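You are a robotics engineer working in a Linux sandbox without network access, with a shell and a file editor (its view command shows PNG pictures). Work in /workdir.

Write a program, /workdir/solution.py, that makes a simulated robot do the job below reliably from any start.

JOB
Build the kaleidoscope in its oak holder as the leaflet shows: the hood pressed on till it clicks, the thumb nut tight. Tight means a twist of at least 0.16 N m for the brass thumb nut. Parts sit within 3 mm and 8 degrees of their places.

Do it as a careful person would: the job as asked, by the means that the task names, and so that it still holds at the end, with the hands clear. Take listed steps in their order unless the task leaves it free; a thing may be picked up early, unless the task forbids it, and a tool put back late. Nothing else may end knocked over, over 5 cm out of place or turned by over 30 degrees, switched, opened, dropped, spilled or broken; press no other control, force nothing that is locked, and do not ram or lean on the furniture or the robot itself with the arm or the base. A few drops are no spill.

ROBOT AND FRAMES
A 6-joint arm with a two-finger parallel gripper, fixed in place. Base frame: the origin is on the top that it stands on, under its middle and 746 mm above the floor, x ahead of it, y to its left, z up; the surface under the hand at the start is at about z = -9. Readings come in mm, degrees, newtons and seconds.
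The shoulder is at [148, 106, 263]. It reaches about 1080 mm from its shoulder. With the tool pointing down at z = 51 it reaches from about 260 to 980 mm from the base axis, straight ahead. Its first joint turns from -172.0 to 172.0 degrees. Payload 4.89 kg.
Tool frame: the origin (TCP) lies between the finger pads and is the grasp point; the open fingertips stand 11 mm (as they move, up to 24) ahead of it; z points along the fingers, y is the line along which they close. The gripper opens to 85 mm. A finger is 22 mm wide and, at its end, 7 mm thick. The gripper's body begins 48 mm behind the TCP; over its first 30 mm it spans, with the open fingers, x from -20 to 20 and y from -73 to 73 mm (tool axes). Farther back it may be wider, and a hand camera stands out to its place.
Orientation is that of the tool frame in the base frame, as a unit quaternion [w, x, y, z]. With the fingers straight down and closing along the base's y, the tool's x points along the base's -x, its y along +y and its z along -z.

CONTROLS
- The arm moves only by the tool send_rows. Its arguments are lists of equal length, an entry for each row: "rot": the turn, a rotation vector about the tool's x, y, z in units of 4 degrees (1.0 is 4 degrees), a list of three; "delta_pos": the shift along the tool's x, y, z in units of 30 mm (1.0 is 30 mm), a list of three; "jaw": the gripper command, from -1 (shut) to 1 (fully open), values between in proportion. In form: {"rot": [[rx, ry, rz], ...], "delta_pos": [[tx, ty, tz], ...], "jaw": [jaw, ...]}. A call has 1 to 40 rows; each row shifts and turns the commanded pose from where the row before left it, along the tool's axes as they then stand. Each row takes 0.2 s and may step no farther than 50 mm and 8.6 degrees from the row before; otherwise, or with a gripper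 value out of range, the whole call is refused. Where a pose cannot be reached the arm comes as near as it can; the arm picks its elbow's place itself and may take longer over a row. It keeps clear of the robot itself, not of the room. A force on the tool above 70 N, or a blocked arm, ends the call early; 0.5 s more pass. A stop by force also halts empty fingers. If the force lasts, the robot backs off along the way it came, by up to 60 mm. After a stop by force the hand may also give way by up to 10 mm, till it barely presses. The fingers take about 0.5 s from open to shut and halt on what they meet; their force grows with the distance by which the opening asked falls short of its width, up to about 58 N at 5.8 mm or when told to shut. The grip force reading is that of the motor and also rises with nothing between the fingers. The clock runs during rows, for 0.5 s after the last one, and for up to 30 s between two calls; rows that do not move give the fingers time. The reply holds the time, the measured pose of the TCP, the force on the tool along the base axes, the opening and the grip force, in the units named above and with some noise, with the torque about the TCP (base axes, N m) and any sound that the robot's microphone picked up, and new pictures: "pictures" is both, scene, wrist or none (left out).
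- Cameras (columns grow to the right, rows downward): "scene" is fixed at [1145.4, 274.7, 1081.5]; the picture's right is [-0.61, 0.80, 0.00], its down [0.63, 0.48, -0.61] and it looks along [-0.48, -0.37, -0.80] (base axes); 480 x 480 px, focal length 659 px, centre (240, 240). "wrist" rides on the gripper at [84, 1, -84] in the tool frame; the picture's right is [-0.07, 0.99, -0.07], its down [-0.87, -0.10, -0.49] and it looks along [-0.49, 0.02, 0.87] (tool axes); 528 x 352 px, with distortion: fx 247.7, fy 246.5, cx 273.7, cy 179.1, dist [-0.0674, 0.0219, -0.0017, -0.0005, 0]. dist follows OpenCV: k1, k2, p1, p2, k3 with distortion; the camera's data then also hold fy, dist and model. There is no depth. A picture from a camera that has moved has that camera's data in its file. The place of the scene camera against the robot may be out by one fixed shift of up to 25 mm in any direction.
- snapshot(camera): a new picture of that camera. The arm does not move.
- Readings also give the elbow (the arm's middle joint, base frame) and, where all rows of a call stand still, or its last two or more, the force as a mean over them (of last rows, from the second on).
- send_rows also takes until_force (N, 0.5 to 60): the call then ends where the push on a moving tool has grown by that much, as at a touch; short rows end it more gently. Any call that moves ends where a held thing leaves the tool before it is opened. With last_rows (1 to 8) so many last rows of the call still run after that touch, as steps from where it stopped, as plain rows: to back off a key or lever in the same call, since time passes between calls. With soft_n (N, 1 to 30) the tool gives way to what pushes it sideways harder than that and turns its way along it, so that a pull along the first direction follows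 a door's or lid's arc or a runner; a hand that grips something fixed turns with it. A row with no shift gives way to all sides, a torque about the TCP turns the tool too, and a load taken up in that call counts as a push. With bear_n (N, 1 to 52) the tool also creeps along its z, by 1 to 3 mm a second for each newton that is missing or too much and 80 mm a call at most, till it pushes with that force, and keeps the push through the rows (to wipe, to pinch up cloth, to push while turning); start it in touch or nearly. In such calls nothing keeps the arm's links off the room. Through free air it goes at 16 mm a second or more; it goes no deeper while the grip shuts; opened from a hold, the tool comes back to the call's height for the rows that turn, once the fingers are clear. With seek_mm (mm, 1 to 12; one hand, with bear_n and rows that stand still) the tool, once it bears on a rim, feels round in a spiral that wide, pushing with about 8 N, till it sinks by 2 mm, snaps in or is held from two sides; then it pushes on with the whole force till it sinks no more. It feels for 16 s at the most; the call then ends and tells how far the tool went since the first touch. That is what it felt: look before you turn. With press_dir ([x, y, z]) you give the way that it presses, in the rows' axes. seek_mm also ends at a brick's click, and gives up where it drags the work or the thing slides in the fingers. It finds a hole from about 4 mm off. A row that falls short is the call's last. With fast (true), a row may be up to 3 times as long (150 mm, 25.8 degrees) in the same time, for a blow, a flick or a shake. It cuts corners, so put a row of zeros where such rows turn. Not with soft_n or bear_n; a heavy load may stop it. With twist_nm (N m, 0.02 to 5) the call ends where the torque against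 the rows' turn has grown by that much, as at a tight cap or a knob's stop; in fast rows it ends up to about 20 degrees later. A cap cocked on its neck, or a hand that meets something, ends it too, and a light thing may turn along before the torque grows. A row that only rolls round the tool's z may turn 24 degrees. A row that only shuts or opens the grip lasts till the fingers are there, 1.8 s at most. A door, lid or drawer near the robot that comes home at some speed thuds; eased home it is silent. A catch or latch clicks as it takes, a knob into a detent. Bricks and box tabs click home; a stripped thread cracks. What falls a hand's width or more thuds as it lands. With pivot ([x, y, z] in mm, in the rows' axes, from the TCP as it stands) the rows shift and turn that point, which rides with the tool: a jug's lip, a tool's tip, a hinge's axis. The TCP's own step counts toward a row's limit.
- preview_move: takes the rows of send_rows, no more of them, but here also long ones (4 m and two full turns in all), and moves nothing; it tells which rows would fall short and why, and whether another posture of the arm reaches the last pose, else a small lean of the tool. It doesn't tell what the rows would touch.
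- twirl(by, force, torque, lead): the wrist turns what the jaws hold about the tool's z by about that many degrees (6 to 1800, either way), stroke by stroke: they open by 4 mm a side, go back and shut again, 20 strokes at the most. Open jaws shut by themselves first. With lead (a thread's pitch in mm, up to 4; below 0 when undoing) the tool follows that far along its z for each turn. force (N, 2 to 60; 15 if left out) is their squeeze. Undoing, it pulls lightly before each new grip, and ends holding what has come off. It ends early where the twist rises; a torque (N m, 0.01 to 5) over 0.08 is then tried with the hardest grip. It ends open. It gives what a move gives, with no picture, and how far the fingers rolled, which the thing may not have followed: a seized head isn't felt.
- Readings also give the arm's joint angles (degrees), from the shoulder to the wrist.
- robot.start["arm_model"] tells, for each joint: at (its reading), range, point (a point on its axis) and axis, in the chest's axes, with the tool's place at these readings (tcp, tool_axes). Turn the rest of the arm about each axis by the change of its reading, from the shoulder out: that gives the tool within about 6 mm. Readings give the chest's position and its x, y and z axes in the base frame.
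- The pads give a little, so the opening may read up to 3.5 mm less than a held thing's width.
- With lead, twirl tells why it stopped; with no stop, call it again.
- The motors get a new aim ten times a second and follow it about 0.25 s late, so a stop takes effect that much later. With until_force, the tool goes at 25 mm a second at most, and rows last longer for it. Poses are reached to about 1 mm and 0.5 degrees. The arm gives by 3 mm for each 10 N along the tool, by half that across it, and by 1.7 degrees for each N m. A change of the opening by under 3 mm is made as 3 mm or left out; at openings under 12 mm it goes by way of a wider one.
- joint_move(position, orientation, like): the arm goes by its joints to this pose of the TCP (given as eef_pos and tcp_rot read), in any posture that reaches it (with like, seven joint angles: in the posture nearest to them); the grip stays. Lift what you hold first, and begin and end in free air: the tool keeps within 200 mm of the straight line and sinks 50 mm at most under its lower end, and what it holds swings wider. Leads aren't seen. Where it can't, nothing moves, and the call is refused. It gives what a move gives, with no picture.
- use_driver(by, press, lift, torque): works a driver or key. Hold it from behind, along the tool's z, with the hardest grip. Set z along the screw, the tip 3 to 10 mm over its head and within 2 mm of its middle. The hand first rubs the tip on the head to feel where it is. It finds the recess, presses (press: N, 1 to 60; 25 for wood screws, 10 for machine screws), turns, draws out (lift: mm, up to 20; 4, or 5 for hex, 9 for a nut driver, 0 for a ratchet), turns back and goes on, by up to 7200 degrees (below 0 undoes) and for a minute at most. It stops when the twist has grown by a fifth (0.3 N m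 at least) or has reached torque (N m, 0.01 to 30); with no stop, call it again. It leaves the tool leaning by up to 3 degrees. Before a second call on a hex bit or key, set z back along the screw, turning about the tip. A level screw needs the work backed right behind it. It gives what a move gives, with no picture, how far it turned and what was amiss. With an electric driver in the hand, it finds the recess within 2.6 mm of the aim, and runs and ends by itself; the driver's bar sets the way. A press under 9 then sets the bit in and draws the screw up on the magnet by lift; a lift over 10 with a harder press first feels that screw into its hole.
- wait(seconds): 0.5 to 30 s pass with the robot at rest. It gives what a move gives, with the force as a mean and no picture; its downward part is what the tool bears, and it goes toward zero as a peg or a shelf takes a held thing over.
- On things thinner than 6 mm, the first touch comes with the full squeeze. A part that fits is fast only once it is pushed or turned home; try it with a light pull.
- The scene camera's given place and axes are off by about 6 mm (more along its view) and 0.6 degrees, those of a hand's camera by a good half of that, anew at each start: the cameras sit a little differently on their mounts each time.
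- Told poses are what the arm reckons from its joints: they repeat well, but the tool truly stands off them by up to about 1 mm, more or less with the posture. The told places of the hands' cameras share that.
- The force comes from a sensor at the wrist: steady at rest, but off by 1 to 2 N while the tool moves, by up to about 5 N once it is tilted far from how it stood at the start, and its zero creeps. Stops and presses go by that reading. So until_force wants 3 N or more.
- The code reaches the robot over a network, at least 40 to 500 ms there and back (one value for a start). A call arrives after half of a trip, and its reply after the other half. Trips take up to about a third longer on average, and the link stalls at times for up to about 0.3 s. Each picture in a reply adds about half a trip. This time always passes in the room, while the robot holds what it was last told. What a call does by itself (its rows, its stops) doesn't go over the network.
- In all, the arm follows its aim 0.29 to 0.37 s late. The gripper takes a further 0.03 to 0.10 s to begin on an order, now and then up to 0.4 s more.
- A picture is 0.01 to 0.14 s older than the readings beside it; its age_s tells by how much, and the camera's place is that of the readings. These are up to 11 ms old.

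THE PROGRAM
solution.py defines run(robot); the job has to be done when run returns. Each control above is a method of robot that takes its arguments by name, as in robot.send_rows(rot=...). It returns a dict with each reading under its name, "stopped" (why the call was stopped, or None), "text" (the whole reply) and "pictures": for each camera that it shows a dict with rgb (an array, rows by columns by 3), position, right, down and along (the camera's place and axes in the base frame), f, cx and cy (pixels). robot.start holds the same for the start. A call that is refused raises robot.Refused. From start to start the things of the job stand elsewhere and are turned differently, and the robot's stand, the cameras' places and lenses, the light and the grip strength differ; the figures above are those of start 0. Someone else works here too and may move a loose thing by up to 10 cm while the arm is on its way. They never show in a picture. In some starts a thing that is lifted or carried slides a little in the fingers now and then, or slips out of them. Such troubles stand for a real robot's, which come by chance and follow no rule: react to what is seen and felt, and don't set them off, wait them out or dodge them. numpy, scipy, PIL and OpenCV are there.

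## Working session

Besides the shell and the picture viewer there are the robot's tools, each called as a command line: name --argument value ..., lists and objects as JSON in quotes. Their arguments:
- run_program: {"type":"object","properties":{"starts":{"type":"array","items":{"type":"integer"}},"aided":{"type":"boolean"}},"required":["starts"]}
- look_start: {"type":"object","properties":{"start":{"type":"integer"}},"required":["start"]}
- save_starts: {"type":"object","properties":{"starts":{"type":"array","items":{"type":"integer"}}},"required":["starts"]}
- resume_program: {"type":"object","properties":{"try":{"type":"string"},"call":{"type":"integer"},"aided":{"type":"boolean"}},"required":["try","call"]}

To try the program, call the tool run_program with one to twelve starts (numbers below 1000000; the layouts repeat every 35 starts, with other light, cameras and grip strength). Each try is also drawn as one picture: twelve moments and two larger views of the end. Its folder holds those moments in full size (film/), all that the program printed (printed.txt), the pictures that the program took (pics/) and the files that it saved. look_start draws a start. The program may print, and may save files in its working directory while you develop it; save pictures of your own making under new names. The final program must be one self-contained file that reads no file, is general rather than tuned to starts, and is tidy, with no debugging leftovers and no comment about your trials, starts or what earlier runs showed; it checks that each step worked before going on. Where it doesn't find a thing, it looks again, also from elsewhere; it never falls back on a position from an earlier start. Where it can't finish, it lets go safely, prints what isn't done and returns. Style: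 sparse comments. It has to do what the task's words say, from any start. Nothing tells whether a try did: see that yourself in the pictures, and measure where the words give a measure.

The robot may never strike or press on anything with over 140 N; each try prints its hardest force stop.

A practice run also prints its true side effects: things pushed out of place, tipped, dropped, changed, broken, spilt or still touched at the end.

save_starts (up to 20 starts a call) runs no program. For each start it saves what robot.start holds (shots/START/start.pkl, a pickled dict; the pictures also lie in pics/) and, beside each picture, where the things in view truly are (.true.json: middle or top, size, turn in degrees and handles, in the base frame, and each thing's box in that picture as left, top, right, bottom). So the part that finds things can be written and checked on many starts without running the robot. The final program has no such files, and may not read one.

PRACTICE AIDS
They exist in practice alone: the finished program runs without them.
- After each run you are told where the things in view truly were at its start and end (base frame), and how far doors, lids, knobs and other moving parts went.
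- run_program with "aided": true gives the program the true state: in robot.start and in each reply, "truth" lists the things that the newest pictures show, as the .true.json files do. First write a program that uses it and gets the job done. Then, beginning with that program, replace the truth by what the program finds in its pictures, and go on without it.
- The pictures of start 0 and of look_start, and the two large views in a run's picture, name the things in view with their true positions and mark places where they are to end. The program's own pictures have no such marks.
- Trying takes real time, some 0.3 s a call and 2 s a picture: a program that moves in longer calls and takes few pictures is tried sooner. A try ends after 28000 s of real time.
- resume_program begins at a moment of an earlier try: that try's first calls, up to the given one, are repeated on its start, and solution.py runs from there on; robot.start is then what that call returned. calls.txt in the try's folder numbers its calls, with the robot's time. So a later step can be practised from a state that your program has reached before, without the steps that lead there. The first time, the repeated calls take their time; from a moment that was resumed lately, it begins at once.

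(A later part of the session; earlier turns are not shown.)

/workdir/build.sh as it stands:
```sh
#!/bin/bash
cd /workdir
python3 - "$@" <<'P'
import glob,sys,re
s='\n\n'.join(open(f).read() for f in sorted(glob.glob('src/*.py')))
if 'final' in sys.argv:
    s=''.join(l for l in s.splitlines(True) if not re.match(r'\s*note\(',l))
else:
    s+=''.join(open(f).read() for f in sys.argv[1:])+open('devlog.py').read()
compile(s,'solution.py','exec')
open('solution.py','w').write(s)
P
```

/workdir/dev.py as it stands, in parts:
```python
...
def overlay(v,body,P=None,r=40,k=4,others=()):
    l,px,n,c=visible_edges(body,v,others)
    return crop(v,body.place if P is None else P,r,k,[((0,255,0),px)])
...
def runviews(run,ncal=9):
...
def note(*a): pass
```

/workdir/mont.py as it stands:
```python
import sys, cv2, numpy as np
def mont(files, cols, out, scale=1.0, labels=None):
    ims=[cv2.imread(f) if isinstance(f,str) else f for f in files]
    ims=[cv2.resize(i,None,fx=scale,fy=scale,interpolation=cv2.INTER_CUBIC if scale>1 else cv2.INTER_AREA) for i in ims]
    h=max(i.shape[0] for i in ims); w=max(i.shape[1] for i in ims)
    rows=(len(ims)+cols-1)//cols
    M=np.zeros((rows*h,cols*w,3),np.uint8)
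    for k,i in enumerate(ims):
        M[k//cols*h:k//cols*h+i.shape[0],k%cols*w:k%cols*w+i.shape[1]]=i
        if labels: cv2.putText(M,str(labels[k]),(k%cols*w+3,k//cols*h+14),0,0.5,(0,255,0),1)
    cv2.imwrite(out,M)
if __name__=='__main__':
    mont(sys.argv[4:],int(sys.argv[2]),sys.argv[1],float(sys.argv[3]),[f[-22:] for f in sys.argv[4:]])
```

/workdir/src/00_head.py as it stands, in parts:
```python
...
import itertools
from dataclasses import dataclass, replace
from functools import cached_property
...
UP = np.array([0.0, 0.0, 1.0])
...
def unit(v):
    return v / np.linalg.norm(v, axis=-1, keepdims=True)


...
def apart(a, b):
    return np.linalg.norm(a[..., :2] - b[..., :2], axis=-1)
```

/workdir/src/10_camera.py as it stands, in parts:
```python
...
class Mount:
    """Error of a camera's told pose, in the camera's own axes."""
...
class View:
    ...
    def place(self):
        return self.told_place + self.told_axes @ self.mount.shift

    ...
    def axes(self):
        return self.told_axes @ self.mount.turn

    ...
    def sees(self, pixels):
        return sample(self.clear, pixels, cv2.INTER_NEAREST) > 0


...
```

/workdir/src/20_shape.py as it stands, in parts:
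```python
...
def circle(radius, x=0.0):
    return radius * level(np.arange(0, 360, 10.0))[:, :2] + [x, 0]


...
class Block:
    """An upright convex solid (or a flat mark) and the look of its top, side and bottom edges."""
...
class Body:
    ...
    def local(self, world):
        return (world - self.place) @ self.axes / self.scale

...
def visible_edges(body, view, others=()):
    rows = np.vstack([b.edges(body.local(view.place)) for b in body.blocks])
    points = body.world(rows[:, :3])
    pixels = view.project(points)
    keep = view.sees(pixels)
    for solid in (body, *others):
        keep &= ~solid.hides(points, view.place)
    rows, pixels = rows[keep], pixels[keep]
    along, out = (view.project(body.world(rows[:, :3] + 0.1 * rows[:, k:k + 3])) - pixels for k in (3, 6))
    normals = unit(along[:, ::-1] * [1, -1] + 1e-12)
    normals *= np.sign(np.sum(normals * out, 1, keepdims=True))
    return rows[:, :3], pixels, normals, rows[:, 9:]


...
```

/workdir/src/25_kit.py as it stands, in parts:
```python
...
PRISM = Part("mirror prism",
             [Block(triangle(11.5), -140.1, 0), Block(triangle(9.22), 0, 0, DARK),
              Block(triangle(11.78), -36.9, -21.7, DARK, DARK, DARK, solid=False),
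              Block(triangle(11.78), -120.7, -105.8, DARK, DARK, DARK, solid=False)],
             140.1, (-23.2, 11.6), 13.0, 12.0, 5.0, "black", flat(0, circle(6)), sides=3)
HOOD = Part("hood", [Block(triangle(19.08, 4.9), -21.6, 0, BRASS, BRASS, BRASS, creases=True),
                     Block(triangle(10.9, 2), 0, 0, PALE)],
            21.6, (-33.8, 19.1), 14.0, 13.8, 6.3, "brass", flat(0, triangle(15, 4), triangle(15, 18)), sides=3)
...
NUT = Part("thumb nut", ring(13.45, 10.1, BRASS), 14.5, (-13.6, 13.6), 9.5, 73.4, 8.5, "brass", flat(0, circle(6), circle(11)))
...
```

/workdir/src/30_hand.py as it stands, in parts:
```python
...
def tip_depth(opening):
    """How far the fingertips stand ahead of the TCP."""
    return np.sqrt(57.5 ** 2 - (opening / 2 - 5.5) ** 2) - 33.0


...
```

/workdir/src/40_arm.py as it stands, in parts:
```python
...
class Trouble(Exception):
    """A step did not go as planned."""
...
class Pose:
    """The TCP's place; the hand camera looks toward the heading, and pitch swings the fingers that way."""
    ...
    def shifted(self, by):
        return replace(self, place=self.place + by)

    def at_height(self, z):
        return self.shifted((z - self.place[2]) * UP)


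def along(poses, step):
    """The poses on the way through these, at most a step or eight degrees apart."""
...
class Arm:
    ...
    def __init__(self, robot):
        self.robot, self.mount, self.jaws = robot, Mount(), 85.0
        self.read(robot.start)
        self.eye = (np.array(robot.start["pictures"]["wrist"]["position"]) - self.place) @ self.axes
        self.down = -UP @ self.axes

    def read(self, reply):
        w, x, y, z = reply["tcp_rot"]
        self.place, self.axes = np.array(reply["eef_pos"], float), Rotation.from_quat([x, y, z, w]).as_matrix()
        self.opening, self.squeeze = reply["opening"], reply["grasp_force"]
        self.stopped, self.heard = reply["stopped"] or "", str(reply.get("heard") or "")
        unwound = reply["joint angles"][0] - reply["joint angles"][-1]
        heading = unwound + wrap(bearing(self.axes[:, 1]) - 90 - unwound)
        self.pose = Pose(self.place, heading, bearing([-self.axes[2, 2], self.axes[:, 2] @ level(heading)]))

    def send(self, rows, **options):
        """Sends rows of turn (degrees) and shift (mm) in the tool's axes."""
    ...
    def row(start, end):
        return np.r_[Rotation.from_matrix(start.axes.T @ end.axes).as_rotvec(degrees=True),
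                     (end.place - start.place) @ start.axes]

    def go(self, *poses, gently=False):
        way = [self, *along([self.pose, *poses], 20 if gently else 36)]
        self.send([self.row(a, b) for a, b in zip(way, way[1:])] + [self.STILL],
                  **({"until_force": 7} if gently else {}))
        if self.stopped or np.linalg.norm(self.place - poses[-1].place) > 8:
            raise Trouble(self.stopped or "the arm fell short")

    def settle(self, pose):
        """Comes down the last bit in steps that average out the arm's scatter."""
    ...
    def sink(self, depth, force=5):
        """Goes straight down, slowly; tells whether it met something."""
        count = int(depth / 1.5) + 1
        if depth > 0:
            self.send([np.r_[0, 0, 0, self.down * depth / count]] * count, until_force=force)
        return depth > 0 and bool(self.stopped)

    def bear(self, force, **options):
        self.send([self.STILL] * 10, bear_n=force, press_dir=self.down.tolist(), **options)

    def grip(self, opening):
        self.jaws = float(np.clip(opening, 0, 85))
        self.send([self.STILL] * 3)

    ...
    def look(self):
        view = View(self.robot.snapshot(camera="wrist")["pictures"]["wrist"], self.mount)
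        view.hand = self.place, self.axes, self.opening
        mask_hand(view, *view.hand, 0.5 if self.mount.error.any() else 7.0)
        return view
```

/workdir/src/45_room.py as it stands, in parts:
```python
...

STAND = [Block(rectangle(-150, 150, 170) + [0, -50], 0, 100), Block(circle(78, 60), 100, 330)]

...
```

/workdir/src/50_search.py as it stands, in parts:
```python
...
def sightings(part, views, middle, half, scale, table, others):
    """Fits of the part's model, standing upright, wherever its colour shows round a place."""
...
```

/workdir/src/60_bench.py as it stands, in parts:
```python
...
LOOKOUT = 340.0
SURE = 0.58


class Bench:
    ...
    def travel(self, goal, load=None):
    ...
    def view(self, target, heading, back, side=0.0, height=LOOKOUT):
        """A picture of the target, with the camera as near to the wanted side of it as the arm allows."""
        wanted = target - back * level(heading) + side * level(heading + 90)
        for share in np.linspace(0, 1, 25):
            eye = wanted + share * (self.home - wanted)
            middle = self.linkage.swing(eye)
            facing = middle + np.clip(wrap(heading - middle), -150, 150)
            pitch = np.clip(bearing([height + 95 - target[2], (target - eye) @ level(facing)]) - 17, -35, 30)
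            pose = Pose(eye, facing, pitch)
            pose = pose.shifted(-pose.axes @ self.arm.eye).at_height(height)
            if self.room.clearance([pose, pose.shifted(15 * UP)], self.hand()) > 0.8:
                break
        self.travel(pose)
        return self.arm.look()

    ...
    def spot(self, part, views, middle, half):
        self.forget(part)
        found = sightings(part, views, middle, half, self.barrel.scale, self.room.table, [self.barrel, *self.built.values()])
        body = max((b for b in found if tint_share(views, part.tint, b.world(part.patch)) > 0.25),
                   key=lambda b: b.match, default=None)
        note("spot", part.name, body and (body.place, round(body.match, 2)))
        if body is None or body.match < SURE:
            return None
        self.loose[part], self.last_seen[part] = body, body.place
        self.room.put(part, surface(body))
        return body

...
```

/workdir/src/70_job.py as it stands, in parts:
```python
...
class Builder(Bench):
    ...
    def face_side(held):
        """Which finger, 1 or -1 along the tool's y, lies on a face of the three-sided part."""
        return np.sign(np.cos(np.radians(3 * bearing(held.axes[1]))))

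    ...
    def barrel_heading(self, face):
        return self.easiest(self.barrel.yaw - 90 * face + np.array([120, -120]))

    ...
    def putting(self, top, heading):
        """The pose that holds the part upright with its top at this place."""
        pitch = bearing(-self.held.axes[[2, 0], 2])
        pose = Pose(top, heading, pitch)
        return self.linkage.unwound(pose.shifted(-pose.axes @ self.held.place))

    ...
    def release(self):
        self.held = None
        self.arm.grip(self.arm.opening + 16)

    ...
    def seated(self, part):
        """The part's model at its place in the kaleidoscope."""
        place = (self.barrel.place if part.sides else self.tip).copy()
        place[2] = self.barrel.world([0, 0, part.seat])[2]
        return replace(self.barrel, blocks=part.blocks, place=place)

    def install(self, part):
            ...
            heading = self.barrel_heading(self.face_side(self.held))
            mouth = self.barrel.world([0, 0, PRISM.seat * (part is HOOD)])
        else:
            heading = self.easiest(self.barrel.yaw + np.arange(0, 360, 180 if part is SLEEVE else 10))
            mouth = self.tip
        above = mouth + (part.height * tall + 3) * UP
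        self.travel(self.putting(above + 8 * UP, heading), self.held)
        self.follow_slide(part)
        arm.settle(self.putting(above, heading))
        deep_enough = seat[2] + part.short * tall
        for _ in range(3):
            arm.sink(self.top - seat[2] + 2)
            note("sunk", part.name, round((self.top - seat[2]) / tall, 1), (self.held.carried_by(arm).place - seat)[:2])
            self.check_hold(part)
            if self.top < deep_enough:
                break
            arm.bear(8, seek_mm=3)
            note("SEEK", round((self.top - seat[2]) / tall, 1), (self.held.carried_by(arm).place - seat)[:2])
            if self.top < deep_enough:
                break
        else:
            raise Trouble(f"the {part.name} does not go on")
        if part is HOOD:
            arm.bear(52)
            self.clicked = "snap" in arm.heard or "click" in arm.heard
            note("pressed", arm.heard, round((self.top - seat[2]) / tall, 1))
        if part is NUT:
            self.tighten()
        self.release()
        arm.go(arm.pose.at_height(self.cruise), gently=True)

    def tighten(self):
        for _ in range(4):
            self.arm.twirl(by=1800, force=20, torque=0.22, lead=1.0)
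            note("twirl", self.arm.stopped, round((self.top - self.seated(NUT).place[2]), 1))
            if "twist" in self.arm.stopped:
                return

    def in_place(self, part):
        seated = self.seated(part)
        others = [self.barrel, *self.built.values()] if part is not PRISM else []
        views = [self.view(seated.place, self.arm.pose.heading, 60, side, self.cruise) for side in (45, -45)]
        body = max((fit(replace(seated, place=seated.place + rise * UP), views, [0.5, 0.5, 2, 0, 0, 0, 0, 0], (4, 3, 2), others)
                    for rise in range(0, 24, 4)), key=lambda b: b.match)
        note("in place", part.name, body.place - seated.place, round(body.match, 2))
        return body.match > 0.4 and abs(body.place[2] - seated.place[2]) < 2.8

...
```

```bash
cd /workdir
for s in 0 2 20; do echo "--- $s"; grep '^#' runs/007_start$s/trace.txt | cut -c1-170 | head -48; done
```

```text
--- 0
# calibrate 374 [ 4.    2.16 10.7   0.27 -0.13 -0.23] 0.2792450692032598
# barrel (array([ 506.21, -299.89,  135.31]), array([1.02, 1.02, 0.97]), 0.7110294628598659)
# fine [ 506.21 -299.89  135.29] [1.02 1.02 0.97] -93.59073479518044 0.7113043701076333 axle [ 0.03 -0.11  0.  ] 0.7980623415211439
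# calibrate 2183 [ 4.93  2.34  7.73  0.2  -0.27 -0.06] 0.2971328921698728
# fine [ 505.99 -299.99  134.3 ] [1.05 1.05 0.99] -93.83427876552464 0.7216623924208643 axle [ 0.05 -0.03  0.  ] 0.7814329602165336
# spot mirror prism (array([ 636.09, -429.45,  129.81]), 0.85)
# spot hood (array([ 772.25, -160.22,   12.28]), 0.85)
# spot sleeve (array([ 577.64, -185.32,   22.52]), 0.82)
# spot blue wheel (array([ 350.25, -198.55,    7.32]), 0.93)
# spot spacer (array([ 706.89, -429.91,    0.13]), 0.76)
# spot red wheel (array([ 416.73, -434.23,    7.28]), 0.82)
# spot thumb nut (array([ 622.82, -179.81,    4.99]), 0.83)
# table -7.969810620857459 [-8.41 -9.03 -8.95 -8.96 -8.95 -9.   -9.31]
# ===== mirror prism
# spot mirror prism (array([ 636.12, -429.38,  129.46]), 0.58)
# spot mirror prism (array([ 635.97, -429.44,  129.97]), 0.81)
# spot mirror prism (array([ 636.06, -429.57,  129.21]), 0.58)
# spot mirror prism (array([ 636.01, -429.43,  129.85]), 0.83)
# spot mirror prism (array([ 636.16, -429.31,  129.42]), 0.58)
--- 2
# calibrate 507 [ 1.5  -1.09 -2.1   0.4  -0.   -0.05] 0.26230006074185314
# barrel (array([ 583.95, -249.32,  139.02]), array([1.03, 1.03, 1.  ]), 0.7614569951335388)
# fine [ 583.95 -249.32  139.  ] [1.03 1.03 1.  ] -87.80062849112511 0.7603504833792075 axle [ 0.05 -0.06  0.  ] 0.8299919668269534
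# calibrate 2149 [ 1.39 -1.18 -6.04  0.34  0.06 -0.15] 0.28389530941893926
# fine [ 583.82 -249.52  138.5 ] [1.05 1.05 1.02] -87.66057898517384 0.7868992446857853 axle [0.07 0.01 0.  ] 0.8473076495092685
# spot mirror prism (array([ 826.64, -235.79,  135.  ]), 0.86)
# spot hood (array([599.12, -82.72,  13.76]), 0.82)
# spot sleeve (array([ 601.03, -318.5 ,   24.64]), 0.85)
# spot blue wheel (array([ 452.08, -161.24,    8.26]), 0.96)
# spot spacer (array([ 776.01, -287.99,    1.6 ]), 0.91)
# spot red wheel (array([ 491.06, -347.48,    8.29]), 0.92)
# spot thumb nut (array([ 771.11, -387.  ,    6.7 ]), 0.89)
# table -8.75035427212714 [-8.07 -8.3  -7.93 -8.59 -7.8  -8.56 -8.11]
# ===== mirror prism
# spot mirror prism (array([ 826.96, -235.5 ,  134.07]), 0.83)
# pose 0.98 0.02 Pose(place=array([ 824.61, -229.35,  144.09]), heading=np.float64(-1.4790962369007872), pitch=0)
# close 2 [0.   0.03 0.34] 0.83
# last [ 0.15 -0.22  0.  ] 0.91 [0.16 0.11 0.27]
# in hand [-0.17  0.08  0.67] -0.13 0.95
# in hand [-0.47  0.24  4.47] 0.29 0.92
# SLID 4.484088915148
# sunk mirror prism -1.1 [-0.   -0.78]
# in place mirror prism [-0.19 -0.73 -1.84] 0.44
# ===== hood
# spot hood (array([599.  , -82.7 ,  13.84]), 0.9)
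# pose 0.98 0.02 Pose(place=array([595.62, -90.07,  19.99]), heading=np.float64(-6.642954801693357), pitch=0)
# close 2 [ 0.35  0.12 -0.22] 0.83
# last [0.15 0.17 0.  ] 0.9 [0.23 0.15 0.43]
# in hand [0.15 0.32 0.4 ] -0.19 0.88
# in hand [-0.28 -0.29 -0.55] 0.24 0.86
# sunk hood 0.9 [ 0.24 -0.55]
# pressed snap -16.9
# TROUBLE the arm fell short [ 576.9 -253.   236.7]
# ===== hood
# spot hood (array([ 495.44, -321.8 ,   14.09]), 0.32)
# spot hood (array([ 474.69, -360.6 ,   12.35]), 0.3)
# spot hood (array([ 185.66, -389.74,   12.66]), 0.27)
--- 20
# calibrate 291 [-2.91  3.13 -0.15 -0.12 -0.31  0.16] 0.2843095842882233
# barrel (array([ 254.19, -650.44,  144.87]), array([1.08, 1.08, 1.04]), 0.7537401583550877)
# fine [ 254.19 -650.44  144.87] [1.08 1.08 1.04] -133.04275711382797 0.7534757786346936 axle [-0.01 -0.05  0.  ] 0.875808256549711
# calibrate 1746 [-3.33  2.83  2.05 -0.11 -0.24  0.13] 0.29812923582102935
# fine [ 254.66 -650.59  145.12] [1.08 1.08 1.03] -133.02649451778055 0.7764089909870425 axle [ 0.01 -0.04  0.  ] 0.8463888376501217
# spot mirror prism (array([ 449.24, -918.69,  141.31]), 0.9)
# spot hood (array([ 143.9 , -752.16,   19.32]), 0.91)
# spot sleeve (array([ 243.52, -756.71,   30.01]), 0.82)
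# spot blue wheel (array([ 381.02, -536.92,   13.88]), 0.95)
# spot spacer (array([  86.97, -559.15,    7.07]), 0.91)
# spot red wheel (array([ 283.85, -407.13,   13.84]), 0.86)
# spot thumb nut (array([ 558.73, -630.99,   11.89]), 0.85)
# table -2.8050376775045436 [-2.41 -2.83 -2.71 -3.05 -2.37 -3.08 -2.98]
# ===== mirror prism
# spot mirror prism (array([ 449.35, -919.28,  139.9 ]), 0.9)
# pose 0.24 0.76 Pose(place=array([ 452.93, -912.56,  152.22]), heading=np.float64(-62.91034677886012), pitch=25)
# close 2 [ 0.05 -0.04  0.27] 0.88
# last [ 0.04 -0.49  0.  ] 0.86 [ 0.47 -0.14 -0.59]
# in hand [-0.14 -0.06 -0.17] 0.43 0.88
# pose 1.0 0.0 Pose(place=array([ 123.23, -613.1 ,  152.62]), heading=np.float64(-60.00000000000007), pitch=np.float64(25.000000000000004))
# route [0.21 1.   1.  ] 0
# in hand [2.5  0.33 5.54] -0.02 0.88
# SLID 6.0916123815715535
# set down 0.027830685438544833
# ===== mirror prism
# spot mirror prism (array([ 118.11, -618.81,  140.38]), 0.82)
# pose 0.98 0.02 Pose(place=array([ 113.94, -613.53,  150.23]), heading=np.float64(-119.8389104486277), pitch=0)
# close 2 [-0.23 -0.06  0.23] 0.78
# last [-0.01 -0.25  0.  ] 0.95 [ 0.52  0.11 -0.55]
# in hand [-0.31 -0.48  0.01] 0.27 0.96
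# in hand [-0.17  0.14  3.18] -0.03 0.91
# SLID 3.1915921438940797
# sunk mirror prism -2.3 [-0.06 -0.65]
# in place mirror prism [-0.34 -0.06 -1.27] 0.42
# ===== hood
# spot hood (array([ 144.31, -752.08,   19.55]), 0.91)
# pose 0.96 0.04 Pose(place=array([ 136.27, -754.15,   25.31]), heading=np.float64(-57.99575563785578), pitch=0)
# close 2 [-0.26 -0.36 -0.3 ] 0.92
# last [ 0.29 -0.01  0.  ] 0.89 [-0.11 -0.17 -0.31]
# in hand [0.22 0.28 0.13] -0.24 0.87
# in hand [ 0.12 -0.22 -0.02] 0.21 0.87
# sunk hood 0.9 [-0.24 -0.28]
# pressed  -30.6
# TROUBLE the arm fell short [ 247.  -648.5  239.9]
# ===== hood
# spot hood (array([ 293.9 , -637.94,   19.26]), 0.37)
# spot hood (array([-129.54, -399.23,   19.56]), 0.3)
# TROUBLE the arm fell short [ -59.6 -661.7  340.1]
```

```bash
cd /workdir && for s in 2 20; do echo "--- $s"; grep -n -B4 -A7 'sunk hood' runs/007_start$s/trace.txt | head -13 | cut -c1-260; done;  grep -B4 -A3 'sunk mirror' runs/007_start20/trace.txt | cut -c1-220; grep -B3 'TROUBLE the arm fell short \[ -59' runs/007_start20/trace.txt | head -4| cut -c1-220; grep -B3 -A3 bear_n runs/005_start16/trace.txt | cut -c1-220
```

```text
--- 2
155-125 send_r 2 {'until_force': 5} 238.7 [576.3, -251.5, 186.5] F [-0.3, 0.1, 0.7] T [-0.02, -0.05, 0.02] o 55.7 35.8  
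156-126 send_r 2 {'until_force': 5} 239.9 [575.9, -252.0, 183.2] F [-0.5, -0.4, 0.3] T [0.06, -0.07, 0.01] o 55.7 35.6  
157-127 send_r 2 {'until_force': 5} 241.0 [576.0, -251.9, 182.1] F [-0.1, -0.1, 0.4] T [0.01, -0.01, 0.02] o 55.7 35.3  
158-128 send_r 17 {'until_force': 5} 245.1 [576.2, -252.1, 160.1] F [-0.4, 0.3, 0.9] T [-0.03, -0.04, 0.01] o 55.7 36.3 stopped in row 17: the force on the tool changed by as much as was ask 
159:# sunk hood 0.9 [ 0.24 -0.55]
160-129 send_r 10 {'bear_n': 52, 'press_dir': [1.2246467991473532e-16, 0.0, 1.0]} 247.8 [577.3, -253.8, 141.9] F [-3.7, 0.5, 35.7] T [-0.09, 0.06, 0.05] o 55.0 34.8  {'heard': 'snap'}
161-# pressed snap -16.9
162-130 send_r 3  250.2 [577.2, -253.6, 141.9] F [-0.3, 0.0, 0.9] T [0.0, -0.03, 0.02] o 71.7 0.1  
163-131 send_r 7 {'until_force': 7} 255.6 [576.9, -253.0, 236.7] F [-0.8, 0.3, 0.1] T [-0.04, -0.11, 0.0] o 71.7 0.0  
164-# TROUBLE the arm fell short [ 576.9 -253.   236.7]
165-132 send_r 5 {'until_force': 7} 257.8 [576.5, -253.3, 252.9] F [-0.1, 0.3, 0.7] T [-0.04, -0.02, 0.0] o 71.7 0.1  
166-# ===== hood
--- 20
206-165 send_r 2 {'until_force': 5} 343.4 [247.9, -646.7, 191.1] F [-0.4, 0.1, -0.9] T [0.0, -0.05, 0.01] o 57.2 43.5  
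207-166 send_r 2 {'until_force': 5} 344.7 [246.7, -646.4, 189.2] F [0.3, 0.3, -0.3] T [-0.02, 0.04, 0.0] o 57.2 43.0  
208-167 send_r 2 {'until_force': 5} 345.9 [247.7, -645.9, 188.0] F [0.2, 0.4, -0.8] T [-0.04, 0.03, -0.01] o 57.2 43.4  
209-168 send_r 17 {'until_force': 5} 350.3 [247.3, -646.6, 165.7] F [-0.2, 0.0, 0.8] T [0.07, 0.01, 0.02] o 57.2 43.6 stopped in row 17: the force on the tool changed by as much as was ask 
210:# sunk hood 0.9 [-0.24 -0.28]
211-169 send_r 10 {'bear_n': 52, 'press_dir': [1.2246467991473532e-16, 0.0, 1.0]} 353.1 [246.6, -649.0, 133.3] F [-3.9, 5.6, 41.8] T [0.14, 0.2, 0.04] o 56.8 40.5  
212-# pressed  -30.6
213-170 send_r 3  355.5 [246.6, -648.9, 133.6] F [-0.2, -0.2, -0.2] T [0.04, -0.03, 0.01] o 72.8 0.1  
214-171 send_r 8 {'until_force': 7} 361.6 [247.0, -648.5, 239.9] F [-0.1, 0.1, -0.8] T [0.01, 0.0, -0.02] o 72.8 0.1  
215-# TROUBLE the arm fell short [ 247.  -648.5  239.9]
216-172 send_r 6 {'until_force': 7} 364.0 [246.9, -648.2, 259.7] F [0.2, 0.3, -0.6] T [-0.03, 0.02, -0.01] o 72.8 0.0  
217-# ===== hood
122 send_r 2 {'until_force': 5} 244.6 [248.7, -646.3, 304.7] F [0.0, 0.0, -2.0] T [0.03, 0.0, 0.0] o 37.6 51.3  
123 send_r 40 {'until_force': 5} 253.4 [248.7, -646.8, 244.6] F [0.0, 0.1, -1.9] T [-0.09, -0.02, 0.02] o 37.6 51.8  
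124 send_r 40 {'until_force': 5} 262.2 [249.0, -647.3, 184.6] F [-0.5, 0.1, -1.9] T [-0.02, -0.07, 0.02] o 37.6 51.4  
125 send_r 12 {'until_force': 5} 265.4 [249.0, -647.2, 167.6] F [0.2, 0.6, 0.3] T [-0.08, -0.01, 0.0] o 37.6 51.4  
# sunk mirror prism -2.3 [-0.06 -0.65]
126 send_r 3  267.0 [249.1, -647.3, 166.6] F [-0.5, 0.5, -0.6] T [-0.06, -0.06, 0.02] o 53.6 0.1  
127 send_r 6 {'until_force': 7} 271.8 [248.9, -646.1, 259.9] F [-0.1, -0.5, -0.2] T [0.1, 0.0, -0.02] o 53.6 0.0  
128 send_r 3  273.2 [290.4, -679.4, 259.5] F [-0.4, 0.4, -0.5] T [-0.06, -0.06, 0.0] o 53.6 0.0  
232 send_r 6  444.8 [-51.8, -759.8, 340.2] F [-0.2, 0.0, -0.2] T [0.01, -0.04, -0.02] o 85.2 0.0  
233 snapsh 0 {'camera': 'wrist'} None None F None T None o None None  {'taken': ''}
234 send_r 6  446.8 [-59.6, -661.7, 340.1] F [-0.3, 0.3, -0.9] T [-0.05, -0.04, 0.02] o 85.2 0.0  {'out of reach, approached as far as the arm can': "row 4 (row 4: the arm would meet the robot's body; short by 34.0 mm an
# TROUBLE the arm fell short [ -59.6 -661.7  340.1]
# top above rim /h 18.42583092479572 xy err [0.53 0.11]
44 send_r 1 {'pictures': 'wrist'} 87.3 [567.5, -342.2, 154.1] F [0.4, 0.3, 0.4] T [-0.1, 0.03, 0.01] o 50.4 36.4  {'mean force': [0.43, 0.39, 0.53]}
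# top above rim /h 18.42583092479572 xy err [0.53 0.11]
45 send_r 10 {'bear_n': 50, 'pictures': 'wrist'} 90.2 [568.1, -344.2, 144.8] F [-7.7, 4.0, 41.1] T [-0.02, 0.09, 0.08] o 50.4 38.5  {'mean force': [-5.72, 3.63, 35.15], 'heard': 'snap'}
# top above rim /h 8.295803780857828 xy err [ 1.13 -1.89]
# time_s: 90.2
eef_pos: [568.1, -344.2, 144.8]
```

```bash
cd /workdir
python3 - <<'E'
p='/workdir/src/20_shape.py'; s=open(p).read()
s=s.replace('''    keep = view.sees(pixels)
''','''    slant = np.sum(np.cross(rows[:, 3:6], rows[:, 6:9]) * unit(body.local(view.place) - rows[:, :3]), 1)
    keep = view.sees(pixels) & (np.abs(slant) > 0.16)
''')
open(p,'w').write(s)
E
cat > t7.py <<'E'
exec(open('dev.py').read())
L,V=runviews('007_start0',22); W=list(V.values())[22:28]
S=np.array([1.05,1.05,.99])
b=max(sightings(PRISM,W,np.array([636,-429,0]),100,S,-9,[]),key=lambda b:b.match); print(b.place,b.match)
mont([overlay(v,b,r=40,k=4) for v in W],6,'tmp/a.png',1)
mont([v.rgb[:,:,::-1].copy() for v in W],3,'tmp/b.png',.8)
E
python3 t7.py
```

```text
[ 636.23 -429.44  129.49] 0.6575964690125873
```

View /workdir/tmp/a.png

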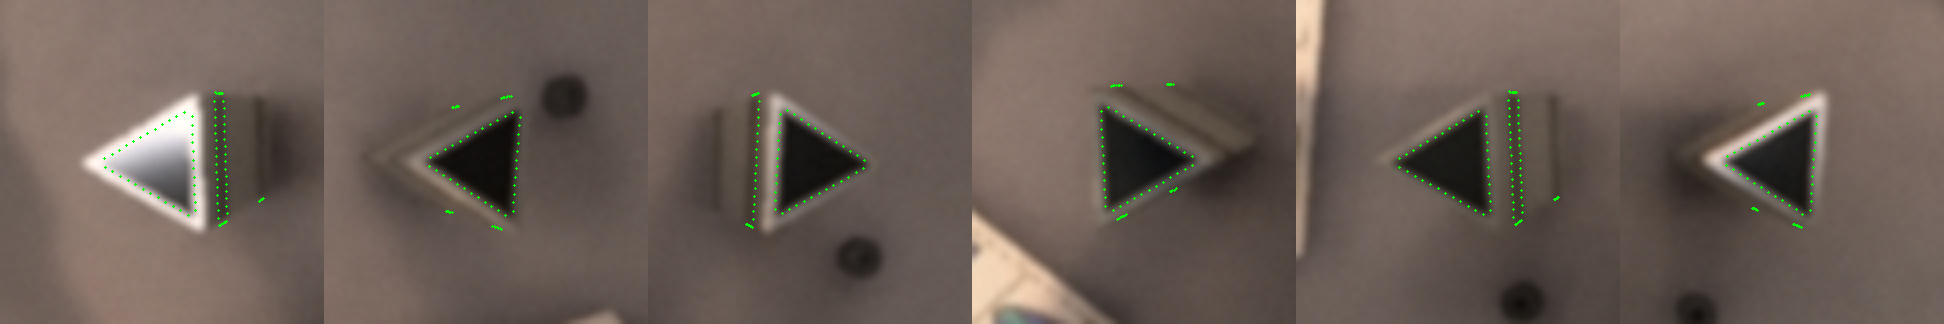

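View /workdir/tmp/b.png

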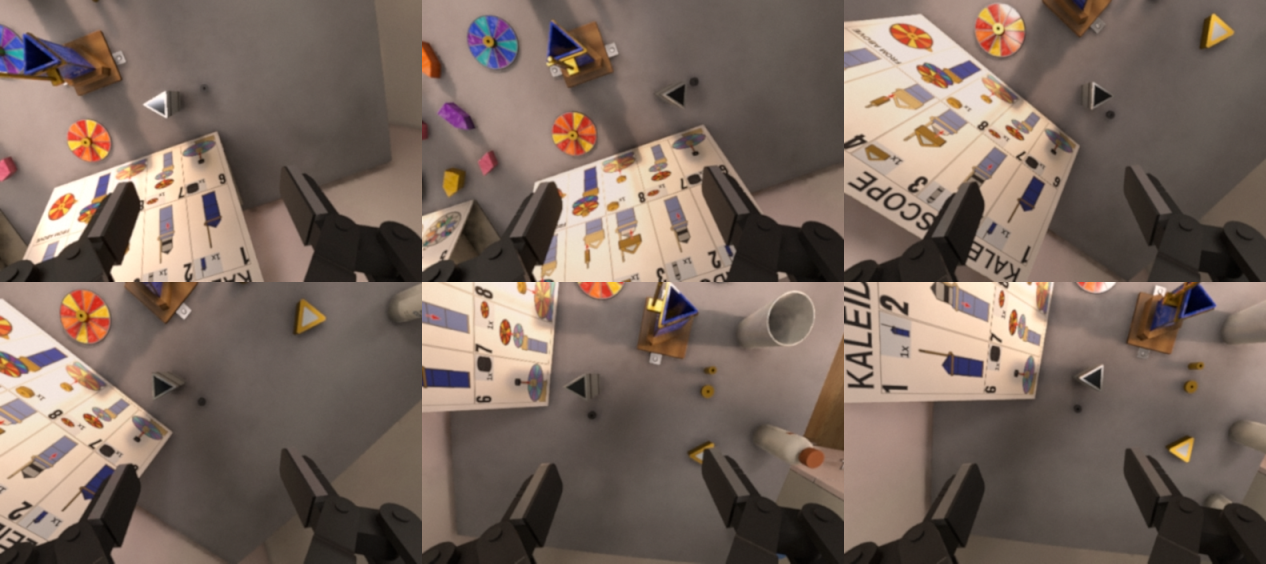

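```bash
cd /workdir && cat > ed.py <<'E'
def ed(name,*pairs):
    import glob
    p=glob.glob(f'/workdir/src/*{name}*.py')[0]; s=open(p).read()
    for a,b in zip(pairs[::2],pairs[1::2]):
        assert s.count(a)==1,(s.count(a),a)
        s=s.replace(a,b)
    open(p,'w').write(s)
E
python3 - <<'E'
from ed import ed
ed('shape','> 0.16)','> 0.28)')
ed('room','''Block(circle(78, 60), 100, 330)]''','''Block(circle(78, 60), 100, 330),
         Block(circle(28) + [-80, -180], 100, 800)]''')
ed('arm','''        way = [self, *along([self.pose, *poses], 20 if gently else 36)]
        self.send([self.row(a, b) for a, b in zip(way, way[1:])] + [self.STILL],
                  **({"until_force": 7} if gently else {}))
        if self.stopped or np.linalg.norm(self.place - poses[-1].place) > 8:
            raise Trouble(self.stopped or "the arm fell short")
''','''        for stations in (poses, poses[-1:]):
            way = [self, *along([self.pose, *stations], 20 if gently else 36)]
            self.send([self.row(a, b) for a, b in zip(way, way[1:])] + [self.STILL],
                      **({"until_force": 7} if gently else {}))
            if self.stopped:
                raise Trouble(self.stopped)
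            if np.linalg.norm(self.place - poses[-1].place) < 4:
                return
        raise Trouble("the arm fell short")
''','''self.robot, self.mount, self.jaws = robot, Mount(), 85.0''','''self.robot, self.mount, self.jaws, self.heard = robot, Mount(), 85.0, ""''',
'''        self.stopped, self.heard = reply["stopped"] or "", str(reply.get("heard") or "")
''','''        self.stopped = reply["stopped"] or ""
        self.heard += str(reply.get("heard") or "")
''')
ed('bench','''        self.travel(pose)
        return self.arm.look()''','''        with suppress(Trouble):
            self.travel(pose)
        return self.arm.look()''','''        if body is None or body.match < SURE:''','''        if body is None or body.match < (0.45 if apart(body.place, middle) < 5 else 0.57):''','SURE = 0.58\n','')
ed('head','from dataclasses','from contextlib import suppress\nfrom dataclasses')
ed('job','''        if part is HOOD:
            arm.bear(52)
            self.clicked = "snap" in arm.heard or "click" in arm.heard
            note("pressed", arm.heard, round((self.top - seat[2]) / tall, 1))
        if part is NUT:
            self.tighten()
        self.release()
''','''        if part is NUT:
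            self.tighten()
        face = self.face_side(self.held)
        self.release()
        if part is HOOD:
            self.press_hood(face)
''','''    def tighten(self):''','''    def press_hood(self, face):
        """Presses with the fingertips on the brass on both sides of the window."""
        arm, hood = self.arm, self.seated(HOOD)
        pose = Pose(hood.place + (tip_depth(32) + 4) * UP, self.barrel_heading(face))
        x, y, _ = pose.axes.T
        pose = pose.shifted(-4.7 * hood.scale[0] * face * y - 2 * np.sign(x @ hood.axes[:, 0]) * x)
        arm.go(arm.pose.at_height(pose.place[2] + 6), gently=True)
        arm.grip(32 * hood.scale[0])
        for again in range(3):
            arm.settle(pose)
            arm.sink(8)
            note("touch", arm.place[2] - tip_depth(32) - hood.place[2])
            arm.sink(25, force=58) if again else arm.bear(52)
            note("pressed", arm.heard, arm.place[2] - tip_depth(32) - hood.place[2])
            arm.go(pose.shifted(6 * UP))
            if "snap" in arm.heard or "click" in arm.heard:
                return

    def tighten(self):''','''[self.barrel, *self.built.values()] if part is not PRISM else []''','''[self.barrel, *self.built.values()]''',
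'''        arm.settle(self.putting(above, heading))
''','''        arm.settle(self.putting(above, heading))
        arm.heard = ""
''')
E
./build.sh
```

```text
(no output)
```

run_program --starts '[0,2,20]'

```text
start 0: the program ran to its end; ended at 1078 s after 434 calls; force stops 0; side effects: none; picture: runs/008_start0/film.png
truly, at the start (base frame, mm): mirror prism middle [631.0, -427.0, 60.0], turned -113.0 degrees; long brass sleeve middle [578.0, -185.0, 7.0], turned 113.0 degrees; blue glass wheel middle [351.0, -199.0, -1.0], turned -76.0 degrees; black spacer middle [707.0, -430.0, -4.0], turned -122.0 degrees; red glass wheel middle [417.0, -434.0, -1.0], turned 66.0 degrees; brass end hood middle [779.0, -156.0, 2.0], turned 125.0 degrees; brass thumb nut middle [623.0, -180.0, -2.0], turned -103.0 degrees; kaleidoscope barrel middle [506.0, -302.0, 103.0], turned 176.0 degrees; water cup middle [487.0, -106.0, 49.0], turned 158.0 degrees; copper patina bottle middle [712.0, -11.0, 66.0], turned -175.0 degrees
truly, at the end (base frame, mm): 
Stopped: the hood could not be fitted. Not fitted: hood, sleeve, blue wheel, spacer, red wheel, thumb nut

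start 2: the program ran to its end; ended at 360 s after 221 calls; force stops 0; side effects: none; picture: runs/008_start2/film.png
truly, at the start (base frame, mm): mirror prism middle [832.0, -238.0, 63.0], turned 58.0 degrees; long brass sleeve middle [601.0, -318.0, 8.0], turned -104.0 degrees; blue glass wheel middle [452.0, -161.0, 1.0], turned -113.0 degrees; black spacer middle [776.0, -288.0, -3.0], turned 49.0 degrees; red glass wheel middle [491.0, -347.0, 1.0], turned 115.0 degrees; brass end hood middle [598.0, -90.0, 3.0], turned -7.0 degrees; brass thumb nut middle [771.0, -387.0, 0.0], turned 144.0 degrees; kaleidoscope barrel middle [584.0, -252.0, 107.0], turned -178.0 degrees; kaleidoscope leaflet middle [593.0, -529.0, 132.0], turned -178.0 degrees; copper patina bottle middle [732.0, -167.0, 67.0], turned -163.0 degrees
truly, at the end (base frame, mm): long brass sleeve middle [601.0, -318.0, 8.0], turned -104.0 degrees; blue glass wheel middle [452.0, -161.0, 1.0], turned -113.0 degrees; black spacer middle [776.0, -288.0, -3.0], turned 49.0 degrees; red glass wheel middle [491.0, -347.0, 1.0], turned 115.0 degrees; brass end hood middle [576.0, -254.0, 142.0], turned -58.0 degrees; brass thumb nut middle [771.0, -387.0, 0.0], turned 144.0 degrees; kaleidoscope barrel middle [583.0, -252.0, 107.0], turned -178.0 degrees; copper patina bottle middle [732.0, -167.0, 67.0], turned -163.0 degrees; kaleidoscope leaflet middle [593.0, -529.0, 132.0], turned -178.0 degrees
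Stopped: the hood was not found. Not fitted: hood, sleeve, blue wheel, spacer, red wheel, thumb nut

start 20: the program ran to its end; ended at 1231 s after 464 calls; force stops 0; side effects: none; picture: runs/008_start20/film.png
truly, at the start (base frame, mm): mirror prism middle [448.0, -925.0, 69.0], turned -3.0 degrees; long brass sleeve middle [243.0, -757.0, 14.0], turned -25.0 degrees; blue glass wheel middle [381.0, -537.0, 6.0], turned 115.0 degrees; black spacer middle [87.0, -559.0, 2.0], turned -44.0 degrees; red glass wheel middle [284.0, -408.0, 6.0], turned 123.0 degrees; brass end hood middle [137.0, -756.0, 8.0], turned -58.0 degrees; brass thumb nut middle [558.0, -631.0, 5.0], turned -117.0 degrees; purple glass petal middle [33.0, -458.0, 8.0], turned 159.0 degrees; pink glass lozenge middle [-37.0, -424.0, 9.0], turned 89.0 degrees; pink glass lozenge middle [-39.0, -521.0, 9.0], turned -179.0 degrees; orange glass petal middle [131.0, -344.0, 8.0], turned 135.0 degrees; grinder coolant bottle middle [-136.0, -581.0, 73.0], turned 117.0 degrees; teal glass lozenge middle [74.0, -278.0, 9.0], turned 118.0 degrees; yellow glass petal middle [-138.0, -395.0, 8.0], turned 115.0 degrees; kaleidoscope barrel middle [253.0, -653.0, 113.0], turned 137.0 degrees
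truly, at the end (base frame, mm): 
Stopped: the hood could not be fitted. Not fitted: hood, sleeve, blue wheel, spacer, red wheel, thumb nut
```

```bash
cd /workdir; for s in 0 2 20; do echo "--- $s"; grep -m1 -B7 -A2 'TROUBLE' runs/008_start$s/trace.txt | cut -c1-200; grep 'in place' runs/008_start$s/trace.txt; done
```

```text
--- 0
# last [-0.17 -0.12  0.  ] 0.93 [-0.38  0.13 -0.01]
117 send_r 3  209.8 [770.4, -168.0, 19.2] F [0.3, 0.3, 0.0] T [-0.03, 0.05, -0.02] o 55.7 37.4  
118 snapsh 0 {'camera': 'wrist'} None None F None T None o None None  {'taken': ''}
# in hand [-0.23  0.25  0.28] -0.56 0.91
119 send_r 3 {'until_force': 7} 212.2 [770.1, -167.5, 53.6] F [0.5, 0.3, -1.4] T [-0.04, 0.08, -0.03] o 55.7 37.8  
120 send_r 13 {'until_force': 7} 221.3 [770.0, -167.3, 248.8] F [0.3, 0.2, -1.2] T [-0.04, 0.05, -0.03] o 55.7 37.9  
121 send_r 10  222.7 [658.5, -221.3, 249.0] F [0.4, 0.4, -0.5] T [-0.06, 0.08, -0.01] o 50.4 0.1 stopped in row 4: the held thing left the tool; the commanded pose is  {'heard': 'thud'}
# TROUBLE stopped in row 4: the held thing left the tool; the commanded pose is now the measured one [ 658.5 -221.3  249. ]
122 send_r 3  224.6 [658.2, -221.6, 249.0] F [0.3, 0.2, -0.4] T [-0.03, 0.06, -0.02] o 66.3 0.1  
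123 send_r 5 {'until_force': 7} 226.2 [658.2, -221.6, 249.0] F [0.3, 0.3, -0.4] T [-0.04, 0.05, -0.02] o 66.3 0.1  
# in place mirror prism [ 0.99 -0.32 -2.56] 0.95
--- 2
135 send_r 2 {'until_force': 5} 252.1 [578.2, -250.1, 180.3] F [-0.3, -0.2, 0.2] T [0.02, -0.03, 0.01] o 33.6 0.1  
136 send_r 6 {'until_force': 5} 253.9 [578.5, -249.9, 176.8] F [-0.6, 0.3, 1.6] T [-0.03, -0.05, 0.02] o 33.6 0.6 stopped in row 6: the force on the tool changed by as much as was aske 
# touch 0.7516884327508535
137 send_r 10 {'bear_n': 52, 'press_dir': [1.2246467991473532e-16, 0.0, 1.0]} 256.7 [580.7, -250.6, 174.2] F [-4.1, 9.5, 52.2] T [0.28, 0.09, -0.02] o 34.6 13.3  {'heard': 'snap'}
# pressed snap -1.8483115672491692
138 send_r 2  257.8 [579.1, -250.3, 174.7] F [2.7, 4.6, 23.0] T [0.26, -0.24, 0.01] o 32.6 3.4  
139 send_r 2  258.7 [575.6, -251.1, 176.2] F [0.6, 0.4, 1.1] T [-0.07, 0.02, 0.0] o 32.0 0.1 stopped in row 2: the held thing left the tool; the commanded pose is  
# TROUBLE stopped in row 2: the held thing left the tool; the commanded pose is now the measured one [ 575.6 -251.1  176.2]
140 send_r 8 {'until_force': 7} 263.3 [575.7, -250.6, 252.9] F [-0.1, 0.7, 0.0] T [-0.1, -0.01, 0.0] o 32.0 0.0  
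# ===== hood
# in place mirror prism [ 0.56 -0.19 -1.96] 0.99
--- 20
156 snapsh 0 {'camera': 'wrist'} None None F None T None o None None  {'taken': ''}
# last [-0.08  0.15  0.  ] 0.88 [ 0.07 -0.27  0.23]
157 send_r 3  318.8 [135.0, -754.2, 25.9] F [0.7, 0.6, 0.2] T [-0.01, 0.07, 0.0] o 57.2 43.3  
158 snapsh 0 {'camera': 'wrist'} None None F None T None o None None  {'taken': ''}
# in hand [0.02 0.58 0.4 ] -0.1 0.87
159 send_r 3 {'until_force': 7} 321.5 [136.4, -753.7, 60.1] F [-0.1, 0.1, -1.1] T [0.02, 0.0, -0.01] o 57.2 43.3  
160 send_r 14 {'until_force': 7} 327.3 [136.2, -753.4, 178.7] F [-0.4, 0.3, -1.1] T [-0.03, -0.03, 0.0] o 52.8 0.0 stopped in row 9: the held thing left the tool; the commanded pose is  {'heard': 'thu
# TROUBLE stopped in row 9: the held thing left the tool; the commanded pose is now the measured one [ 136.2 -753.4  178.7]
161 send_r 3  328.9 [136.0, -753.4, 178.6] F [-0.4, 0.4, -1.2] T [-0.04, -0.04, 0.0] o 69.2 0.3  
162 send_r 9 {'until_force': 7} 333.8 [135.8, -753.3, 260.2] F [0.0, -0.4, -0.3] T [0.07, 0.02, -0.01] o 69.2 0.1  
# in place mirror prism [ 0.07 -0.48 -1.21] 0.98
```

```bash
cd /workdir && for s in 0 20; do echo "--- $s"; grep '^#' runs/008_start$s/trace.txt | grep -m1 -A16 'TROUBLE' | cut -c1-170; done; python3 - <<'E'
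exec(open('dev.py').read())
ims=[]
for s,n in ((0,123),(20,162)):
    L=pickle.load(open(f'runs/008_start{s}/log.pkl','rb'))
    P=[r['pictures']['wrist']['rgb'][:,:,::-1].copy() for k,kw,r in L[n:] if k=='snapshot']
    ims+=P[0:6:2]
mont(ims,3,'tmp/a.png',1)
E
```

```text
--- 0
# TROUBLE stopped in row 4: the held thing left the tool; the commanded pose is now the measured one [ 658.5 -221.3  249. ]
# ===== hood
# spot hood (array([ 867.71, -368.44,   11.14]), 0.66)
# spot hood (array([ 863.18, -367.53,   13.18]), 0.57)
# pose 0.98 0.02 Pose(place=array([ 855.52, -370.04,   19.88]), heading=np.float64(-53.751559958305336), pitch=0)
# close 2 [ 3.6  -0.1  -0.38] 0.62
# last [0.01 0.05 0.  ] 0.67 [-0.44 -0.31 -0.11]
# in hand [0.74 0.22 0.41] -0.31 0.61
# in hand [ 0.28 -0.26 -0.14] 0.59 0.61
# sunk hood 18.6 [ 0.3  -0.17]
# SEEK 18.4 [ 0.52 -2.6 ]
# sunk hood 18.3 [ 0.72 -2.61]
# SEEK 18.4 [-2.35 -2.15]
# sunk hood 18.4 [-2.47 -1.85]
# SEEK 18.5 [-5.63 -1.45]
# TROUBLE the hood does not go on [ 492.3 -302.4  172.6]
# pose 1.0 0.0 Pose(place=array([ 752.11, -301.67,   18.81]), heading=np.float64(-60.000000000000014), pitch=np.float64(7.016709298534876e-15))
--- 20
# TROUBLE stopped in row 9: the held thing left the tool; the commanded pose is now the measured one [ 136.2 -753.4  178.7]
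# ===== hood
# spot hood (array([ 173.45, -736.26,   21.29]), 0.71)
# pose 0.91 0.09 Pose(place=array([ 175.73, -744.24,   27.07]), heading=np.float64(-181.51788178118971), pitch=0)
# close 2 [ 0.24 -0.16 -0.8 ] 0.62
# last [ 0.21 -0.39  0.  ] 0.62 [ 0.26  0.21 -0.37]
# in hand [-0.5   0.12  1.06] -0.33 0.61
# in hand [-0.1  -0.04  0.59] 0.43 0.61
# sunk hood 19.3 [-0.54 -0.23]
# SEEK 19.3 [-2.1   1.01]
# sunk hood 19.0 [-1.73  1.64]
# SEEK 19.1 [-3.56  4.39]
# sunk hood 19.0 [-3.41  4.86]
# SEEK 19.0 [-4.74  5.81]
# TROUBLE the hood does not go on [ 254.5 -651.6  184.1]
# pose 1.0 0.0 Pose(place=array([ 185.05, -506.58,   24.73]), heading=np.float64(-160.0), pitch=np.float64(7.016709298534876e-15))
# route [0.48 1.   1.  ] 0
```

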